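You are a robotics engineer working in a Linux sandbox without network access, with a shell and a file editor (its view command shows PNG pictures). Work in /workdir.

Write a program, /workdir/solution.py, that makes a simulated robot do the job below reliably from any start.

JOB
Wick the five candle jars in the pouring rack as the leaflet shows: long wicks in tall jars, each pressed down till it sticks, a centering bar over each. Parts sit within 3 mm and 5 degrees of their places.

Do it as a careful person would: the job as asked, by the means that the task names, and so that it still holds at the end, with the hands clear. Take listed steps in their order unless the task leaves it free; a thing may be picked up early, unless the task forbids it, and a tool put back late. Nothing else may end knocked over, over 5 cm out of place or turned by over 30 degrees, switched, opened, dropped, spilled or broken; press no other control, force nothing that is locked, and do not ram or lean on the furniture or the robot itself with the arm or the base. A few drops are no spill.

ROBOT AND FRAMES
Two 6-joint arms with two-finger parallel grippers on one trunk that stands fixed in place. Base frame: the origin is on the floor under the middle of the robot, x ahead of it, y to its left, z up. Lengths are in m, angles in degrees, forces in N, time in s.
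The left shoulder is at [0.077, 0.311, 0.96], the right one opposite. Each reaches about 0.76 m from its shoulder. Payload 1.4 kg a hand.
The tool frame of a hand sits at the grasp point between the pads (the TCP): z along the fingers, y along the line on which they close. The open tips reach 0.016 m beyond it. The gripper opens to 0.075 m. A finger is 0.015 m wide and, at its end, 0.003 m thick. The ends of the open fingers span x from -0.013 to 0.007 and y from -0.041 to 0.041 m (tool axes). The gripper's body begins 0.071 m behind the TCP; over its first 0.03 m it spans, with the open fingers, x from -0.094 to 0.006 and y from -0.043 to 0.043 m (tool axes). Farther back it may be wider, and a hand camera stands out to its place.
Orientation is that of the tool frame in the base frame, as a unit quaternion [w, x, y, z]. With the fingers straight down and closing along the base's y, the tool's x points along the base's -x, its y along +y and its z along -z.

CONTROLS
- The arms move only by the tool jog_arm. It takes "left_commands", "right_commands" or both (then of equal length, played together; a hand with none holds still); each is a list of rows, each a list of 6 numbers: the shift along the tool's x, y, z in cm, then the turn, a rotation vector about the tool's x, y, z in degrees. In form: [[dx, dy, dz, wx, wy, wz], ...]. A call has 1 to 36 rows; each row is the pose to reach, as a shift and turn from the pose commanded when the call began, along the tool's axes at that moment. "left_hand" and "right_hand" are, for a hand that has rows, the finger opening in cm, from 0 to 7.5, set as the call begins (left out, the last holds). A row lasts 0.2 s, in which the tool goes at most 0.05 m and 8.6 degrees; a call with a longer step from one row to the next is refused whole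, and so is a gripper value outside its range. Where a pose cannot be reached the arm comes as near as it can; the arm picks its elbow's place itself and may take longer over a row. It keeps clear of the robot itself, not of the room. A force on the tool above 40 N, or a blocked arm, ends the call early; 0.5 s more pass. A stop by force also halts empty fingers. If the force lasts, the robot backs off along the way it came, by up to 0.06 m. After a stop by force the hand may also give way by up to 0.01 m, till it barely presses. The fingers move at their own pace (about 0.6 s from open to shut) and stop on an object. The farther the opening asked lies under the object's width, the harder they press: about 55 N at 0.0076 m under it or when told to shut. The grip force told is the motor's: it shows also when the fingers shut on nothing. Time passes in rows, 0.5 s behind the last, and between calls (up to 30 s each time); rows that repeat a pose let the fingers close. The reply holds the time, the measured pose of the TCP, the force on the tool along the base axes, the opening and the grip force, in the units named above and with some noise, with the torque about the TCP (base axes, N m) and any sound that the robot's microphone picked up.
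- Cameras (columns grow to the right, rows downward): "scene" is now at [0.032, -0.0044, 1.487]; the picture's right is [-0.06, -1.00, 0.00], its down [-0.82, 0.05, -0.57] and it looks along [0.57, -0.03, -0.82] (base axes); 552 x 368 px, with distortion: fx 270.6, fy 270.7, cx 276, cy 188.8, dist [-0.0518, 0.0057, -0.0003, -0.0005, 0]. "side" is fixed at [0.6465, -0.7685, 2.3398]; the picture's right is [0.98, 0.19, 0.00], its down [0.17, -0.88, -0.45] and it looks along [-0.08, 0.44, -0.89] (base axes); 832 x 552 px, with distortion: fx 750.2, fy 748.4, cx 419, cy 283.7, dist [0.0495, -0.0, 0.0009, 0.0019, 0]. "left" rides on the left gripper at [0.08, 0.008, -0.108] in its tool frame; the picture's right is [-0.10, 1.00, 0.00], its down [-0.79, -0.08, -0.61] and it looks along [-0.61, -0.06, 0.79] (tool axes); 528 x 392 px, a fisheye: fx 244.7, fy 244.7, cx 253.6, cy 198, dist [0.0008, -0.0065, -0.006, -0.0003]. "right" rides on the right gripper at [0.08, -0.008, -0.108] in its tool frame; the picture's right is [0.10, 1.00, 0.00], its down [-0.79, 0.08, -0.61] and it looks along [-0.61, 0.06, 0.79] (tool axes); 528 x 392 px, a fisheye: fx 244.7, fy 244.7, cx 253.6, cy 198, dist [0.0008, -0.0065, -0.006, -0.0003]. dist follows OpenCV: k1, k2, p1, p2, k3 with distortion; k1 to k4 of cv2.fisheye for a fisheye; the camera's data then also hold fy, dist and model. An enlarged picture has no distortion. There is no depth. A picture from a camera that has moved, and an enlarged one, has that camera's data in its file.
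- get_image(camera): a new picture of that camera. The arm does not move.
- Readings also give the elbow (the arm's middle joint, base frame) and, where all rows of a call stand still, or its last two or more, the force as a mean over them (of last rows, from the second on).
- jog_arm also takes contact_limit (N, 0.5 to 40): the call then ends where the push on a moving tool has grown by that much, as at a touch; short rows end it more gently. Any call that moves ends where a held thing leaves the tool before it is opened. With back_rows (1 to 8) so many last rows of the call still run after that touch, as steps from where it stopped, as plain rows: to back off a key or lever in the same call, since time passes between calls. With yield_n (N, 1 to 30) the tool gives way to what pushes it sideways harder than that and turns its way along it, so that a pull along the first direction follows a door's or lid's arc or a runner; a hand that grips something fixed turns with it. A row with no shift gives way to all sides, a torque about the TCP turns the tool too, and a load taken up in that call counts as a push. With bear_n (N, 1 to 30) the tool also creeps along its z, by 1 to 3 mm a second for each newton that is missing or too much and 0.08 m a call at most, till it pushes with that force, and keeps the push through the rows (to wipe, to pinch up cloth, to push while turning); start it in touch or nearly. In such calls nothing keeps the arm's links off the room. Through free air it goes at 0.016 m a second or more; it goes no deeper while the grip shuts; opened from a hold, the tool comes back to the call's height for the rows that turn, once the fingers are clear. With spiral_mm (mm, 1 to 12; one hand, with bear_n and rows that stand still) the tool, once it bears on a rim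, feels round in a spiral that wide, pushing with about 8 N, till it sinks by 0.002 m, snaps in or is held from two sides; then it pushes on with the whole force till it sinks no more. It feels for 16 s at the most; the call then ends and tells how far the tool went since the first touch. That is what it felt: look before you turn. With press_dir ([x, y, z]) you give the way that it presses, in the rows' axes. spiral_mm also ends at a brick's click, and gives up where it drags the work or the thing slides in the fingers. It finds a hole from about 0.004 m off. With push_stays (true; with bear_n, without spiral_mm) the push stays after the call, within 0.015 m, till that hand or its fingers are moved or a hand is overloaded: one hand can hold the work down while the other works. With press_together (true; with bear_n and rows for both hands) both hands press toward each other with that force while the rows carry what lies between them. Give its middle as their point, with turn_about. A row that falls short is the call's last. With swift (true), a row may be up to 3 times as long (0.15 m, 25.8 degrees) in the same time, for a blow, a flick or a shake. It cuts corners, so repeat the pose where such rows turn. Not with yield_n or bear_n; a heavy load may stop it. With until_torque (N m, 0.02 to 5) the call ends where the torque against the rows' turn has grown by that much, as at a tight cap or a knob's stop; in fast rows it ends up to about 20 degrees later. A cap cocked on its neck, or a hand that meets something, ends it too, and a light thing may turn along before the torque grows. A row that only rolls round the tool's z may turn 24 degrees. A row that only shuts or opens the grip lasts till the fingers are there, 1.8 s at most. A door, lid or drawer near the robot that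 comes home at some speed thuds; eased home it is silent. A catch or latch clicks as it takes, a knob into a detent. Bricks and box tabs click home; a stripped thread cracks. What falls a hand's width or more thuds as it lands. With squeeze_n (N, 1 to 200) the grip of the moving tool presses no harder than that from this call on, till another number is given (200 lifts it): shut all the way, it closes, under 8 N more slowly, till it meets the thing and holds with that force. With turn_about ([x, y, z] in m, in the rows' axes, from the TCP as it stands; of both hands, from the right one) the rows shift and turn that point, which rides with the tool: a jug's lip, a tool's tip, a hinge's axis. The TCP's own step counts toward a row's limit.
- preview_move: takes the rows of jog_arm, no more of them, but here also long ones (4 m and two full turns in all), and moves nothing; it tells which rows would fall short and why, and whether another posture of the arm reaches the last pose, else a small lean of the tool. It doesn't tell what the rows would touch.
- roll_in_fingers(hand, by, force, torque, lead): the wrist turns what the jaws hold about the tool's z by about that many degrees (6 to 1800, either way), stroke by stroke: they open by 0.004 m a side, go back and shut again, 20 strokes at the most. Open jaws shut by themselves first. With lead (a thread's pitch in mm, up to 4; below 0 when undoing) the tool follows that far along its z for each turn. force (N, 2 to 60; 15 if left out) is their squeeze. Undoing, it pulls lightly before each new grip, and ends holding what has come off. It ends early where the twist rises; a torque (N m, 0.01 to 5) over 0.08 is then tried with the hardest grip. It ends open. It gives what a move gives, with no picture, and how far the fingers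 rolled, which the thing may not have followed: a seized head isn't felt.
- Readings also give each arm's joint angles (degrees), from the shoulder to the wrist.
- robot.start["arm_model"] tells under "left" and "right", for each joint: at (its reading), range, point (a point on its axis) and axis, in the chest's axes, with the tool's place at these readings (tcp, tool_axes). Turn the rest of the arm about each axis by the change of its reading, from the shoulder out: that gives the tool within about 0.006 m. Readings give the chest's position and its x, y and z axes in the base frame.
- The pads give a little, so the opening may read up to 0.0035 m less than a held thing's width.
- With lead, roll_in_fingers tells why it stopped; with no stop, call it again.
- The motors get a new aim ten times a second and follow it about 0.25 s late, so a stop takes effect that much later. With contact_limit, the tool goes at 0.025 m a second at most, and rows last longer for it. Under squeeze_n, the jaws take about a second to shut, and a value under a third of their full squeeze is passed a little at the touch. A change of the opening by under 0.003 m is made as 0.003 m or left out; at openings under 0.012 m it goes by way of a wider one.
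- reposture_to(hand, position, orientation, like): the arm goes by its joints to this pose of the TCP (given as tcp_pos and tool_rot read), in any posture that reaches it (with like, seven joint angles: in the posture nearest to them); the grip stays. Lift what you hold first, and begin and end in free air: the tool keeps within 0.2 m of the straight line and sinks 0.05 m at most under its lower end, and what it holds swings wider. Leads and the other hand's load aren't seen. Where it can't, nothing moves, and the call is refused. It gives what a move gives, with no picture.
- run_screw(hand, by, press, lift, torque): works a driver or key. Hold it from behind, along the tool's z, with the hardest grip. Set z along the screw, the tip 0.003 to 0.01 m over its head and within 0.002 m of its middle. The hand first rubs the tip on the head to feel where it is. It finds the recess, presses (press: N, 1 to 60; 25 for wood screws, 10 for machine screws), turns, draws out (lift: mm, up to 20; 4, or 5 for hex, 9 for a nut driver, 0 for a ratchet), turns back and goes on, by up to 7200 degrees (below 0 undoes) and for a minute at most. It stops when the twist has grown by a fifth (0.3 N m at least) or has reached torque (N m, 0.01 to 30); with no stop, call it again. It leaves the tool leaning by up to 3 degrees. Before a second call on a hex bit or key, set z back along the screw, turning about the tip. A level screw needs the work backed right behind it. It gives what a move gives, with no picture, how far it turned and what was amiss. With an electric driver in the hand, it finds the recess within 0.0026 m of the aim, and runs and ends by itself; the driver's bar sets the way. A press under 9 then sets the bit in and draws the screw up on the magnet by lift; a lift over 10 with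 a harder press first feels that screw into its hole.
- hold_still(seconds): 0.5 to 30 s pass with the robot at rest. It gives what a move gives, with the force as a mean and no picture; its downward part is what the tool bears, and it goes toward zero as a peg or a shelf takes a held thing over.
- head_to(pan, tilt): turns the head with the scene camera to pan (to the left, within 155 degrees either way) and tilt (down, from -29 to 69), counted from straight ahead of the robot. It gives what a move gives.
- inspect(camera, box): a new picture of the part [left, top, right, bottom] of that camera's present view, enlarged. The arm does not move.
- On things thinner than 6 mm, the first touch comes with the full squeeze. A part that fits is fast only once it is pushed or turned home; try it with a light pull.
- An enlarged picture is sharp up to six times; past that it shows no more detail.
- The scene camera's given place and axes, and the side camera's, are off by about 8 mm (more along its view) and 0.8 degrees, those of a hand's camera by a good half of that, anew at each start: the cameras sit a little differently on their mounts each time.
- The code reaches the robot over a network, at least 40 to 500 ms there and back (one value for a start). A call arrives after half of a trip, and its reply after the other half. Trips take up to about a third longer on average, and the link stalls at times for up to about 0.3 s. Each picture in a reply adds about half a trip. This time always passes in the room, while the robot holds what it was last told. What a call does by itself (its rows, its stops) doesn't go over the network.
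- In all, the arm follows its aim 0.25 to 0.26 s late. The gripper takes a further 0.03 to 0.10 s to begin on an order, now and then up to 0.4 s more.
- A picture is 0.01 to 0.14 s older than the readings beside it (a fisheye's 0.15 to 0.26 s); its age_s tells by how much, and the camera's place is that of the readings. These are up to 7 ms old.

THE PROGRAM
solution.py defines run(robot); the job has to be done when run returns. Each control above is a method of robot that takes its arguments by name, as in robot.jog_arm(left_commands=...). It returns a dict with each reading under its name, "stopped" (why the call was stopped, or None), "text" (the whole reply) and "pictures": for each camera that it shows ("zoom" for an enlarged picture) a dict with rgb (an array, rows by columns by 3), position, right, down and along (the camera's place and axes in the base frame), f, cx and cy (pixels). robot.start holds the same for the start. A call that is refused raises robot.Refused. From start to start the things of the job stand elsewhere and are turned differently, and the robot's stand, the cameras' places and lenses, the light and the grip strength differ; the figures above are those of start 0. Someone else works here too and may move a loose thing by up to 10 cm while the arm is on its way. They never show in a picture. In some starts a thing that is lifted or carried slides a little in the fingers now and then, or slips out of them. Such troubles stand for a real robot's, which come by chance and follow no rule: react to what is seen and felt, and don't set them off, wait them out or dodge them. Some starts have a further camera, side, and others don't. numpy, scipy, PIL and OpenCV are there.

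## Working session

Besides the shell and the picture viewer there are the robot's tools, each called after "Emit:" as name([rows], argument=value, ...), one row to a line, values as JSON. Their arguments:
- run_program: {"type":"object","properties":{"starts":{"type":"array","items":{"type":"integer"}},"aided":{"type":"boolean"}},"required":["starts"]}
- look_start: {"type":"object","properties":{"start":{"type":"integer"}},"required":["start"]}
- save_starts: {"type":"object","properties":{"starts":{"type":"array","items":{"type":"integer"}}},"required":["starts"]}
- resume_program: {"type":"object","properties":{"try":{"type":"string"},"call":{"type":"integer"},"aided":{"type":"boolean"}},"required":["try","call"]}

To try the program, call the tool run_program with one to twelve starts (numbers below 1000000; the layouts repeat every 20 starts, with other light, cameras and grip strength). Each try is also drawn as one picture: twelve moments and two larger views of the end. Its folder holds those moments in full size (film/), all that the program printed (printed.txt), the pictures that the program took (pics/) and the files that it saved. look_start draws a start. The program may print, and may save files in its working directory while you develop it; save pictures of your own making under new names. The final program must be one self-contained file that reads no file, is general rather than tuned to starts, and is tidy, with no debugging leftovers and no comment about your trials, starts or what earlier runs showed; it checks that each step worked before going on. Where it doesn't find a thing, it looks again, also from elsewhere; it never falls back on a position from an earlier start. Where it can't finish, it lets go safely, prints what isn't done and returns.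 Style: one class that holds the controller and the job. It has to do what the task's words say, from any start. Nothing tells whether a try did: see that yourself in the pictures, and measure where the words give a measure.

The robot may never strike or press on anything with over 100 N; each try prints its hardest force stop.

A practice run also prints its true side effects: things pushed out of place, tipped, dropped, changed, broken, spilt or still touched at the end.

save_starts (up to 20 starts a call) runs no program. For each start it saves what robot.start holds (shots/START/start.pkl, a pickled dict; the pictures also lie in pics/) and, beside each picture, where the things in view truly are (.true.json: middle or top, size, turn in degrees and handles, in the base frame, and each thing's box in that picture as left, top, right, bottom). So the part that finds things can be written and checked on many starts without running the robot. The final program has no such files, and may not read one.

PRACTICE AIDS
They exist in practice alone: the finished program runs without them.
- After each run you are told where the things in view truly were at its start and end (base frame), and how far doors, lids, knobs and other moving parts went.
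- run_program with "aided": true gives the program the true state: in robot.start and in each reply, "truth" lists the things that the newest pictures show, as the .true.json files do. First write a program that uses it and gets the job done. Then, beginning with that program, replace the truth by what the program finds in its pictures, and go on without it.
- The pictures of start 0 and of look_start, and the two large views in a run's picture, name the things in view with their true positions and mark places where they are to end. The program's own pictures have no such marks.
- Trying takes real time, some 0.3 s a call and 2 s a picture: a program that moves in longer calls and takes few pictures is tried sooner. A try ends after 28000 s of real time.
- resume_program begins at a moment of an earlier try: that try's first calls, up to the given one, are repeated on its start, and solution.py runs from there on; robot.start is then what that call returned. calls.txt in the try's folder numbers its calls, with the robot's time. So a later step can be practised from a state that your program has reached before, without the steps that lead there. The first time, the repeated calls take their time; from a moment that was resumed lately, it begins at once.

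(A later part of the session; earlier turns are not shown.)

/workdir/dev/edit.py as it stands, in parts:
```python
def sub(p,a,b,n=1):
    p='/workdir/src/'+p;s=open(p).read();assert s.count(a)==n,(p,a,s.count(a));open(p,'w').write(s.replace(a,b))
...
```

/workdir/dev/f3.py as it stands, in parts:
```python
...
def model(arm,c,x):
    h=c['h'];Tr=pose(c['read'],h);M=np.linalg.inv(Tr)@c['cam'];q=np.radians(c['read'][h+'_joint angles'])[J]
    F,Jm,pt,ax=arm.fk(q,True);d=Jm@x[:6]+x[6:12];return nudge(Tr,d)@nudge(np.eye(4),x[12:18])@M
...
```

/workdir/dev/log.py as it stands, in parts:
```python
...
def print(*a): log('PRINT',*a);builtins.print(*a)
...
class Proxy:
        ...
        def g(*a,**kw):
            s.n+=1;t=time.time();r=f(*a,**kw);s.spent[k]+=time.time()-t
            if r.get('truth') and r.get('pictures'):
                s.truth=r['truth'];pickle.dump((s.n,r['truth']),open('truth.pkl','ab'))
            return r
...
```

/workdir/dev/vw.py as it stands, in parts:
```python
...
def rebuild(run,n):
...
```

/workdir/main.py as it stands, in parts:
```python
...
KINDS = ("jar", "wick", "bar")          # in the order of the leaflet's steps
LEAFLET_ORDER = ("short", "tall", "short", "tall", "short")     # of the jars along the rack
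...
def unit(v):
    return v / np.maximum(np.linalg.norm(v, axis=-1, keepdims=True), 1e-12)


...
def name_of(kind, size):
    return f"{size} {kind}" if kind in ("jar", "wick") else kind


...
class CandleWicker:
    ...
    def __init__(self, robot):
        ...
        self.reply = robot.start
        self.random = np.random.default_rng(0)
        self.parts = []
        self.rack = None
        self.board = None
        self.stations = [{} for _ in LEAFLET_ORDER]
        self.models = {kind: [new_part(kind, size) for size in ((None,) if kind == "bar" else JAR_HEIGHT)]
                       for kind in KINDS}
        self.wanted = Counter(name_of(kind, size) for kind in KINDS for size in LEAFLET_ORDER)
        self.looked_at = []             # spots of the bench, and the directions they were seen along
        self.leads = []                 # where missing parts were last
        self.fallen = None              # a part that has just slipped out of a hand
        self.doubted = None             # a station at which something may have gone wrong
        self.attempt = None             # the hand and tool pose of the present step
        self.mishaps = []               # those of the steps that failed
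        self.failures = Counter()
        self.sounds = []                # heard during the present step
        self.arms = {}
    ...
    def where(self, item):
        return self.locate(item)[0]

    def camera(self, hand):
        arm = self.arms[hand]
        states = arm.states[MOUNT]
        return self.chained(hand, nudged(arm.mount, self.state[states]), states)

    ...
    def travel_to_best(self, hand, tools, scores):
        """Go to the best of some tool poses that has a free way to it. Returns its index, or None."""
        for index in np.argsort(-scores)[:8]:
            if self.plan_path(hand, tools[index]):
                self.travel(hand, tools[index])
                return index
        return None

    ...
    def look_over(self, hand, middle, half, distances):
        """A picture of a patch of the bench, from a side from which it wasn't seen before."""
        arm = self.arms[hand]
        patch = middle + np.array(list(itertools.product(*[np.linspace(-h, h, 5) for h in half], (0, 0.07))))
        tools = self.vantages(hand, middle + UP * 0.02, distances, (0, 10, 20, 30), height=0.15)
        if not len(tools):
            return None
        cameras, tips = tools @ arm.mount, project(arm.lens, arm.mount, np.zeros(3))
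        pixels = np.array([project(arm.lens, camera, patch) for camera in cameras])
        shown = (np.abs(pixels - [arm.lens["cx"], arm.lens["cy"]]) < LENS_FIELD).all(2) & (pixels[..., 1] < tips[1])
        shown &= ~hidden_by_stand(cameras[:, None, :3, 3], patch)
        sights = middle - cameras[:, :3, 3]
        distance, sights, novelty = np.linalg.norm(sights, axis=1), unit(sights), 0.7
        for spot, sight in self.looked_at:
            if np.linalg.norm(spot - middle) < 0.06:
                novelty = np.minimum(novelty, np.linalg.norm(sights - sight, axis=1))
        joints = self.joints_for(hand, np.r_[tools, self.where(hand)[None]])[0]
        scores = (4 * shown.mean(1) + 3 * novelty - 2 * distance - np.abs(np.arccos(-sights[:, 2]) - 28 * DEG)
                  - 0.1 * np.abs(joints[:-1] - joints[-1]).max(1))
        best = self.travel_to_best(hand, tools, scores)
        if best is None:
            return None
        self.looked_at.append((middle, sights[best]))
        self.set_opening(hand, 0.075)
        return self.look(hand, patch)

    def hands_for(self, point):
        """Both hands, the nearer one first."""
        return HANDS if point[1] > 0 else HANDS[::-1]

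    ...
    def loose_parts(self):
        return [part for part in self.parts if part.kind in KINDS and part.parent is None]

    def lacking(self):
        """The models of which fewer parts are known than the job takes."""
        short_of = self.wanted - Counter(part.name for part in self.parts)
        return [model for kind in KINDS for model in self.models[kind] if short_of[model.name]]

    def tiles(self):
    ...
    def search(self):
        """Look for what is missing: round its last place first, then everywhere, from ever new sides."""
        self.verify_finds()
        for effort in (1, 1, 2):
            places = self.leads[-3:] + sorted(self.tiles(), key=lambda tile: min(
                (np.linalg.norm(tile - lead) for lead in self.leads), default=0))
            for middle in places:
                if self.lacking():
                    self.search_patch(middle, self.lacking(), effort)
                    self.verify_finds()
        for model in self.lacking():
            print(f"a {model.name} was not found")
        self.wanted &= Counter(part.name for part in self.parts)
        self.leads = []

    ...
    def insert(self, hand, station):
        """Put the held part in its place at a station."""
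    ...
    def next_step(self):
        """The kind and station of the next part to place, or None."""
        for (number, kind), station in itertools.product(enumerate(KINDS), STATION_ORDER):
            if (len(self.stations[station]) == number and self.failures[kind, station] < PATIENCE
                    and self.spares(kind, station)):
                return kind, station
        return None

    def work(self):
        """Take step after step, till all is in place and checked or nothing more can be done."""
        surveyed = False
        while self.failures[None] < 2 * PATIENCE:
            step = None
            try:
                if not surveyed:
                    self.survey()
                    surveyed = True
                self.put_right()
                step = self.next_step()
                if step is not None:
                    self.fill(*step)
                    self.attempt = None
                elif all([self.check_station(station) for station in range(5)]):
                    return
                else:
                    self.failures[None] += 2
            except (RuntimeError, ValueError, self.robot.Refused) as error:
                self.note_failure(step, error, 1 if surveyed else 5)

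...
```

```bash
cd /workdir; export OMP_NUM_THREADS=1; python - <<'EOF'
import sys;sys.path.insert(0,'dev')
from edit import *
sub('f_find.py',"""                  - 0.1 * np.abs(joints[:-1] - joints[-1]).max(1))
        best = self.travel_to_best(hand, tools, scores)
""","""                  - 0.1 * np.abs(joints[:-1] - joints[-1]).max(1) - self.along_wicks(cameras[:, :2, 3], middle[:2]))
        best = self.travel_to_best(hand, tools, scores)
""")
sub('f_find.py',"""    def hands_for(self, point):
""","""    def along_wicks(self, eyes, middle):
        \"\"\"Which eyes are in line with two loose wicks near a spot, so that these cover one another.\"\"\"
        spots = [self.where(part)[:2, 3] for part in self.loose_parts() if part.kind == "wick"]
        pairs = itertools.combinations([spot for spot in spots if np.linalg.norm(spot - middle) < 0.25], 2)
        return np.any([np.abs((eyes - a) @ unit((b - a)[::-1] * [1, -1])) < 0.06 for a, b in pairs], axis=0)

    def hands_for(self, point):
""")
sub('f_find.py',"""        for effort in (1, 1, 2):
""","""        for effort in (1, 1, 2) if self.leads else (0, 1, 1, 2):
""")
sub('c_filter.py',"""        self.wanted = Counter(name_of(kind, size) for kind in KINDS for size in LEAFLET_ORDER)
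""","""        self.given_up = Counter()       # parts that were looked for in vain
""")
sub('f_find.py',"""        short_of = self.wanted - Counter(part.name for part in self.parts)
        return [model for kind in KINDS for model in self.models[kind] if short_of[model.name]]
""","""        return [model for kind in KINDS for model in self.models[kind] if self.shortage()[model.name]]
""")
sub('f_find.py',"""    def lacking(self):
        \"\"\"The models of which fewer parts are known than the job takes.\"\"\"
""","""    def shortage(self):
        \"\"\"How many parts of each name the job takes that are neither known nor given up.\"\"\"
        needed = Counter(name_of(kind, size) for kind in KINDS for size in LEAFLET_ORDER)
        return needed - Counter(part.name for part in self.parts) - self.given_up

    def lacking(self):
        \"\"\"The models of the parts that have to be looked for.\"\"\"
""")
sub('f_find.py',"""        self.wanted &= Counter(part.name for part in self.parts)
""","""        self.given_up += self.shortage()
""")
sub('i_job.py',"""        surveyed = False
""","""        surveyed, stage = False, KINDS[0]
""")
sub('i_job.py',"""                step = self.next_step()
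                if step is not None:
""","""                step = self.next_step()
                if stage != (step and step[0]):     # before the leaflet's next step, look again for what is missing
                    stage = step and step[0]
                    self.given_up.clear()
                elif step is not None:
""")
EOF
grep -n 'wanted' src/*.py dev/log.py dev/res*.py dev/res.sh 2>/dev/null; bash dev/mk.sh dev/log.py; awk 'length>120' main.py; cat src/e_move.py
```

```text
src/e_move.py:172:            wanted = np.minimum((end_gaps + 0.4 * away).min(1), 0.016)
src/e_move.py:173:            spare = (self.path_gaps(hand, path, obstacles) - wanted).min()

    # ------------------------------------------------------------ moving

    def jog(self, hand, commands, **options):
        """Send an arm through commanded poses. Returns why it stopped early, or None."""
        arm = self.arms[hand]
        for first in range(0, len(commands), 24):
            batch, into = commands[first:first + 24], inverse(arm.command)
            rows = [(twist_between(np.eye(4), into @ pose) / np.repeat([0.01, DEG], 3)).tolist()
                    for pose in batch]
            self.reply = self.robot.jog_arm(**{f"{hand}_commands": rows}, **options)
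            for side in HANDS:
                self.note_motion(side, self.reading(side))
                self.arms[side].opening = self.reply[f"{side}_width"]
            arm.command, self.unrest = batch[-1], 0.35
            heard = self.reply["text"].partition("heard:")[2]
            self.sounds += [sound for sound in (SNAP, POP) if sound in heard]
            if self.reply["stopped"]:
                for each in self.arms.values():
                    each.command = each.reading
                return self.reply["stopped"]
        return None

    def set_opening(self, hand, opening, **options):
        opening = min(opening, 0.075)
        if opening == 0 or abs(opening - self.arms[hand].opening) > 1.5 * MM:
            self.jog(hand, [self.arms[hand].command], **{f"{hand}_hand": 100 * opening}, **options)

    def reading_for(self, hand, tool):
        """What the arm has to read for its tool to be truly at this pose."""
        reading = tool
        for _ in range(3):
            reading = reading @ inverse(self.true_tool(hand, reading)[0]) @ tool
        return reading

    def command_for(self, hand, tool, push=0.0):
        """The command that brings the soft arm to a tool pose, pressing down with `push` N."""
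        arm, reading = self.arms[hand], self.reading_for(hand, tool)
        joints = backward(arm, reading[None])[0][0]
        nominal, points, axes = forward(arm, joints)
        force = UP * ((arm.holding.weight if arm.holding else 0) - push)
        torques = (np.cross(nominal[:3, 3] - points, force) * axes).sum(1)
        return forward(arm, joints + torques / STIFFNESS)[0] @ inverse(nominal) @ reading

    def follow(self, hand, commands):
        """Send an arm through commands that should neither stop it nor cost it its load."""
        stopped = self.jog(hand, commands)
        self.check_grip(hand)
        if stopped:
            raise RuntimeError(f"the {hand} arm was stopped: {stopped}")

    def steer(self, hand, tool, push=0.0, pace=0.012, rest=0):
        """Move straight to a nearby tool pose. Returns the twist by which it was missed."""
        arm = self.arms[hand]
        command = nudged(self.command_for(hand, tool, push), arm.trim)
        self.follow(hand, between(arm.command, command, pace, 4 * DEG) + [command] * rest)
        return twist_between(self.where(hand), tool)

    def trim_by(self, hand, miss, gains):
        """Add a share of a miss to the correction for the joints' friction."""
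        trim = self.arms[hand].trim + miss * gains
        self.arms[hand].trim = np.r_[capped(trim[:3], 0.012), capped(trim[3:], 2 * DEG)]

    def align(self, hand, tool, within, height):
        """Steer to a tool pose until the hand is within the given distances of it."""
        for grace in 1.15 ** np.arange(10):
            miss = self.steer(hand, tool)
            aside, off, askew = np.linalg.norm(miss[:2]), abs(miss[2]), np.linalg.norm(miss[3:])
            if max(aside / within, off / height, askew / (0.8 * DEG)) < grace and max(aside, off) < 4 * MM:
                return
            self.trim_by(hand, miss, np.repeat([0.8 if aside > 1.5 * MM else 0.5,
                                                0.7 * (off > 0.7 * height),
                                                0.6 * (askew > 0.5 * DEG)], [2, 1, 3]) / grace ** 0.5)
        raise RuntimeError(f"the {hand} hand doesn't get to its place")

    def check_grip(self, hand):
        arm = self.arms[hand]
        part = arm.holding
        if part is not None and arm.opening < max(arm.held_width - 4 * MM, 0.6 * MM):
            self.attach(part, None)
            arm.holding, self.fallen = None, part
            raise RuntimeError(f"the {part.name} slipped out of the {hand} hand")

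    def joints_for(self, hand, tools):
        """Joint angles for a stack of true tool poses, and how much room the limits leave."""
        arm = self.arms[hand]
        own = self.state[arm.states]
        joints, bend = backward(arm, shifted(tools, -own[BASE][:3]))
        read = joints - own[OFFSET]
        room = np.minimum(read - arm.limits[:, 0], arm.limits[:, 1] - read).min(1)
        return joints, np.minimum(room, (bend - LEAST_BEND) / 2)

    def arm_balls(self, hand, tool):
        """Balls (x, y, z, radius) that cover an arm with its tool at this pose."""
        points = forward(self.arms[hand], self.joints_for(hand, tool[None])[0][0])[1]
        links = np.vstack([np.linspace(points[k], points[k + 1], 4) for k in (1, 2, 3)])
        return np.vstack([np.c_[links, np.full(len(links), 0.055)],
                          np.c_[carry(tool, HAND_BALLS[:, :3]), HAND_BALLS[:, 3]]])

    def gap_to_other_arm(self, hand, tools, others=None):
        """How far the arm stays from the other one, as it stands or at the given tool poses."""
        other = OTHER[hand]
        theirs = np.vstack([self.arm_balls(other, tool) for tool in others or [self.where(other)]])
        own = np.array([self.arm_balls(hand, tool) for tool in tools])
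        return (np.linalg.norm(own[:, :, None, :3] - theirs[:, :3], axis=3)
                - own[:, :, None, 3] - theirs[:, 3]).min(axis=(1, 2))

    def obstacles(self, but=()):
        """Surface points of all known things, save the given and the held ones."""
        return np.vstack([np.zeros((0, 3))] + [
            self.outline_of(part) for part in self.parts
            if part.parent not in HANDS and not any(part is other for other in but)])

    def room_gaps(self, points, farthest):
        """How far points stay above the bench, and from what stands behind it and the robot's body.

        Nothing is taken to stand close behind `farthest`, the x of a place that is known to be free.
        """
        floor, back = BOARD, 0.57 if self.rack is None else self.where(self.rack)[0, 3] + 0.07
        if self.board is not None:
            pose = self.where(self.board)
            over = (np.abs(carry(inverse(pose), points)[..., :2]) < np.array(BOARD_HALF) + 2 * MM).all(-1)
            floor, back = np.where(over, BOARD, TABLE), pose[0, 3] + BOARD_HALF[0] + 0.02
        (x, y, z), shoulder = np.moveaxis(points, -1, 0), self.arms["left"].points[0]
        return z - floor, np.min([max(back, farthest + 0.043) + 0.2 * (z - BOARD) - x,
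                                  np.maximum(x - STAND_FRONT, z - STAND_TOP),
                                  np.hypot(x - shoulder[0], np.abs(y) - shoulder[1]) - SHOULDER_RADIUS], axis=0)

    def path_gaps(self, hand, path, obstacles):
        """How far the hand, and what it holds, stay from everything at each pose of a path."""
        arm = self.arms[hand]
        points, gaps = hand_corners(arm.opening), hand_gaps(path, arm.opening, obstacles, 0.03)
        if arm.holding is not None:
            load = carry(arm.holding.pose, arm.holding.skin)
            points = np.vstack([points, load])
            gaps = np.minimum(gaps, cKDTree(obstacles).query(carry(path, load))[0].min(1) - 3 * MM)
        above, around = self.room_gaps(carry(path, points), path[[0, -1], 0, 3].max() + 0.007)
        return np.minimum(gaps, np.minimum(above, around).min(1))

    def tool_at(self, hand, joints):
        arm = self.arms[hand]
        return shifted(forward(arm, joints)[0], self.state[arm.states[BASE]][:3])

    def within_reach(self, hand, tools):
        """The poses, changed where need be so that no joint comes to its end."""
        arm = self.arms[hand]
        low, high = (arm.limits + [2 * DEG, -2 * DEG]).T + self.state[arm.states[OFFSET]]
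        return np.array([tool if room > 2 * DEG else self.tool_at(hand, np.clip(joints, low, high))
                         for tool, joints, room in zip(tools, *self.joints_for(hand, tools))])

    def plan_path(self, hand, goal, start=None):
        """The lowest free way to a tool pose, as legs up, across and down; none if there is no way."""
        start, obstacles = self.where(hand) if start is None else start, self.obstacles()
        ends = np.array([start, goal])
        joints = self.joints_for(hand, ends)[0]
        count = int(max(np.abs(joints[1] - joints[0]).max() / (2 * DEG),
                        np.linalg.norm(goal[:3, 3] - start[:3, 3]) / 0.008)) + 2
        sweep = np.array([start, *(self.tool_at(hand, angles) for angles in np.linspace(*joints, count)[1:-1]), goal])
        end_gaps = np.minimum(self.path_gaps(hand, ends, obstacles) - 1.5 * MM, 0.016)
        best = (-0.008, [])
        for height in np.arange(0, 0.22, 0.015) + min(start[2, 3], goal[2, 3]):
            across = sweep.copy()
            across[:, 2, 3] = np.maximum(np.linspace(start[2, 3], goal[2, 3], count), height)
            moved = np.abs(across - sweep)[:, 2, 3] > MM
            if moved.any():
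                across[moved] = self.within_reach(hand, across[moved])
            legs = [between(start, across[0], 0.008, 2 * DEG), list(across),
                    between(across[-1], goal, 0.008, 2 * DEG)]
            path = np.array(sum(legs, []))
            away = np.linalg.norm((path[:, None, :3, 3] - ends[:, :3, 3])[..., :2], axis=2)
            away += 0.2 * np.linalg.norm(path[:, None, :3, :3] - ends[:, :3, :3], axis=(2, 3))
            wanted = np.minimum((end_gaps + 0.4 * away).min(1), 0.016)
            spare = (self.path_gaps(hand, path, obstacles) - wanted).min()
            best = max(best, (spare, legs), key=lambda option: option[0])
            if spare >= 0:
                break
        return best[1]

    def way_home(self, hand, start=None):
        """The legs by which a hand gets back to its own side, well above everything."""
        side = 1 if hand == "left" else -1
        return self.plan_path(hand, tool_frame([0.29, side * 0.44, BOARD + 0.22], side * 20 * DEG, 0), start)

    def park(self, hand):
        """Take a hand home; the other one first, if it is in the way."""
        if self.gap_to_other_arm(hand, waypoints(self.way_home(hand), self.where(hand))).min() < 0.01:
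            self.run_legs(OTHER[hand], self.way_home(OTHER[hand]))
        self.run_legs(hand, self.way_home(hand))

    def travel(self, hand, goal):
        """Go to a tool pose by a free way. The other arm is parked if that crosses its own way home."""
        other, legs = OTHER[hand], self.plan_path(hand, goal)
        theirs = waypoints(self.way_home(other), self.where(other))
        if legs and self.gap_to_other_arm(hand, waypoints(legs, shifted(goal, -UP * PICK_RISE)), theirs).min() < 0.02:
            self.park(other)
            legs = self.plan_path(hand, goal)
        self.run_legs(hand, legs)

    def travel_to_best(self, hand, tools, scores):
        """Go to the best of some tool poses that has a free way to it. Returns its index, or None."""
        for index in np.argsort(-scores)[:8]:
            if self.plan_path(hand, tools[index]):
                self.travel(hand, tools[index])
                return index
        return None

    def run_legs(self, hand, legs):
        arm = self.arms[hand]
        if not legs:
            raise RuntimeError(f"there is no free way for the {hand} hand")
        for leg in legs:
            if any(extent(twist_between(self.where(hand), leg[-1])) > (5 * MM, 1.5 * DEG)):
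                self.recall_command(hand)
                commands = [arm.command]
                for tool in leg[2:-1:3] + leg[-1:]:
                    commands += between(commands[-1], self.command_for(hand, tool),
                                        0.03 if arm.holding else 0.042, 7.5 * DEG)
                arm.trim = np.zeros(6)
                self.follow(hand, commands[1:] + commands[-1:])
        self.recall_command(hand)

    def recall_command(self, hand):
        """The robot never tells its command; in free air, that is off the readings by friction alone."""
        arm = self.arms[hand]
        drift = twist_between(arm.command, self.command_for(hand, self.where(hand)))
        friction = np.r_[capped(drift[:3], 7 * MM), capped(drift[3:], 0.9 * DEG)]
        arm.command = nudged(arm.command, drift - 0.8 * friction)

    def back_off(self, hand):
        """Raise open fingers from whatever lies between them."""
        tool = self.where(hand)
        if tool[2, 3] < BOARD + 0.15:
            self.steer(hand, self.within_reach(hand, shifted(tool[None], PICK_RISE * way_out(tool)))[0])

    def vantages(self, hand, target, distances, leans, height=0.0):
        """Free tool poses from which the camera sees a point clear of the fingers."""
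        arm = self.arms[hand]
        sight = np.array([-np.sin(14 * DEG), 0, np.cos(14 * DEG)])
        tools = np.array([tool_frame(target, heading, lean * DEG) @ frame(-arm.mount[:3, 3] - distance * sight)
                          for heading in np.arange(24) * 15 * DEG for lean in leans for distance in distances])
        tools = tools[(self.joints_for(hand, tools)[1] > 6 * DEG) & (tools[:, 2, 3] > BOARD + height)]
        above, around = self.room_gaps(carry(tools, hand_corners(0.075)), target[0])
        free = np.minimum(np.minimum(above, around).min(1), hand_gaps(tools, 0.075, self.obstacles(), 0.03))
        return tools[free > 0.018]
```

```bash
cd /workdir; export OMP_NUM_THREADS=1; cat > dev/t38.py <<'EOF'
from vw import *
for run,n in (('020_start848',60),('020_start848',96),('016_start10',35),('020_start642',35),('020_start642',24)):
    w,v,d=rebuild(run,n);old=w.camera(v.hand)[0][:3,3]
    w.travel=lambda h,g:print('  new camera',np.round((g@w.arms[h].mount)[:3,3]*1000),'old',np.round(old*1000),'wicks',[np.round(w.where(p)[:2,3]*1000).tolist() for p in w.loose_parts() if p.kind=='wick'][:2])
    w.set_opening=lambda *a:None;w.look=lambda *a:None
    for a in w.arms.values():a.holding=None
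    print(run,n,d['note'],w.shortage());w.look_over(v.hand,d['note'] if d['note'] is not None else np.array([.31,-.4,.75]),(.15,.15),(.36,.42))
EOF
python dev/t38.py
```

```text
020_start848 60 [ 0.41 -0.1   0.75] Counter({'tall wick': 1})
  new camera [ 351. -322. 1118.] old [ 407. -346. 1031.] wicks [[446.0, -53.0], [448.0, 57.0]]
020_start848 96 [0.45 0.   0.75] Counter({'tall wick': 1})
  new camera [ 331.  206. 1118.] old [ 447.  249. 1026.] wicks [[447.0, -53.0], [448.0, 57.0]]
016_start10 35 [0.27 0.08 0.75] Counter({'short jar': 3, 'short wick': 3, 'tall jar': 1, 'tall wick': 1, 'bar': 1})
  new camera [ 266.  333. 1029.] old [ 264.  339. 1034.] wicks [[297.0, -97.0]]
020_start642 35 [0.31 0.03 0.75] Counter({'short jar': 3, 'tall jar': 2, 'short wick': 2})
  new camera [ 193.  237. 1118.] old [ 193.  238. 1119.] wicks [[349.0, -146.0], [349.0, -91.0]]
020_start642 24 None Counter({'short jar': 3, 'short wick': 3, 'bar': 3, 'tall jar': 2, 'tall wick': 2})
  new camera [ 168. -258. 1068.] old [ 176. -266. 1068.] wicks []
```

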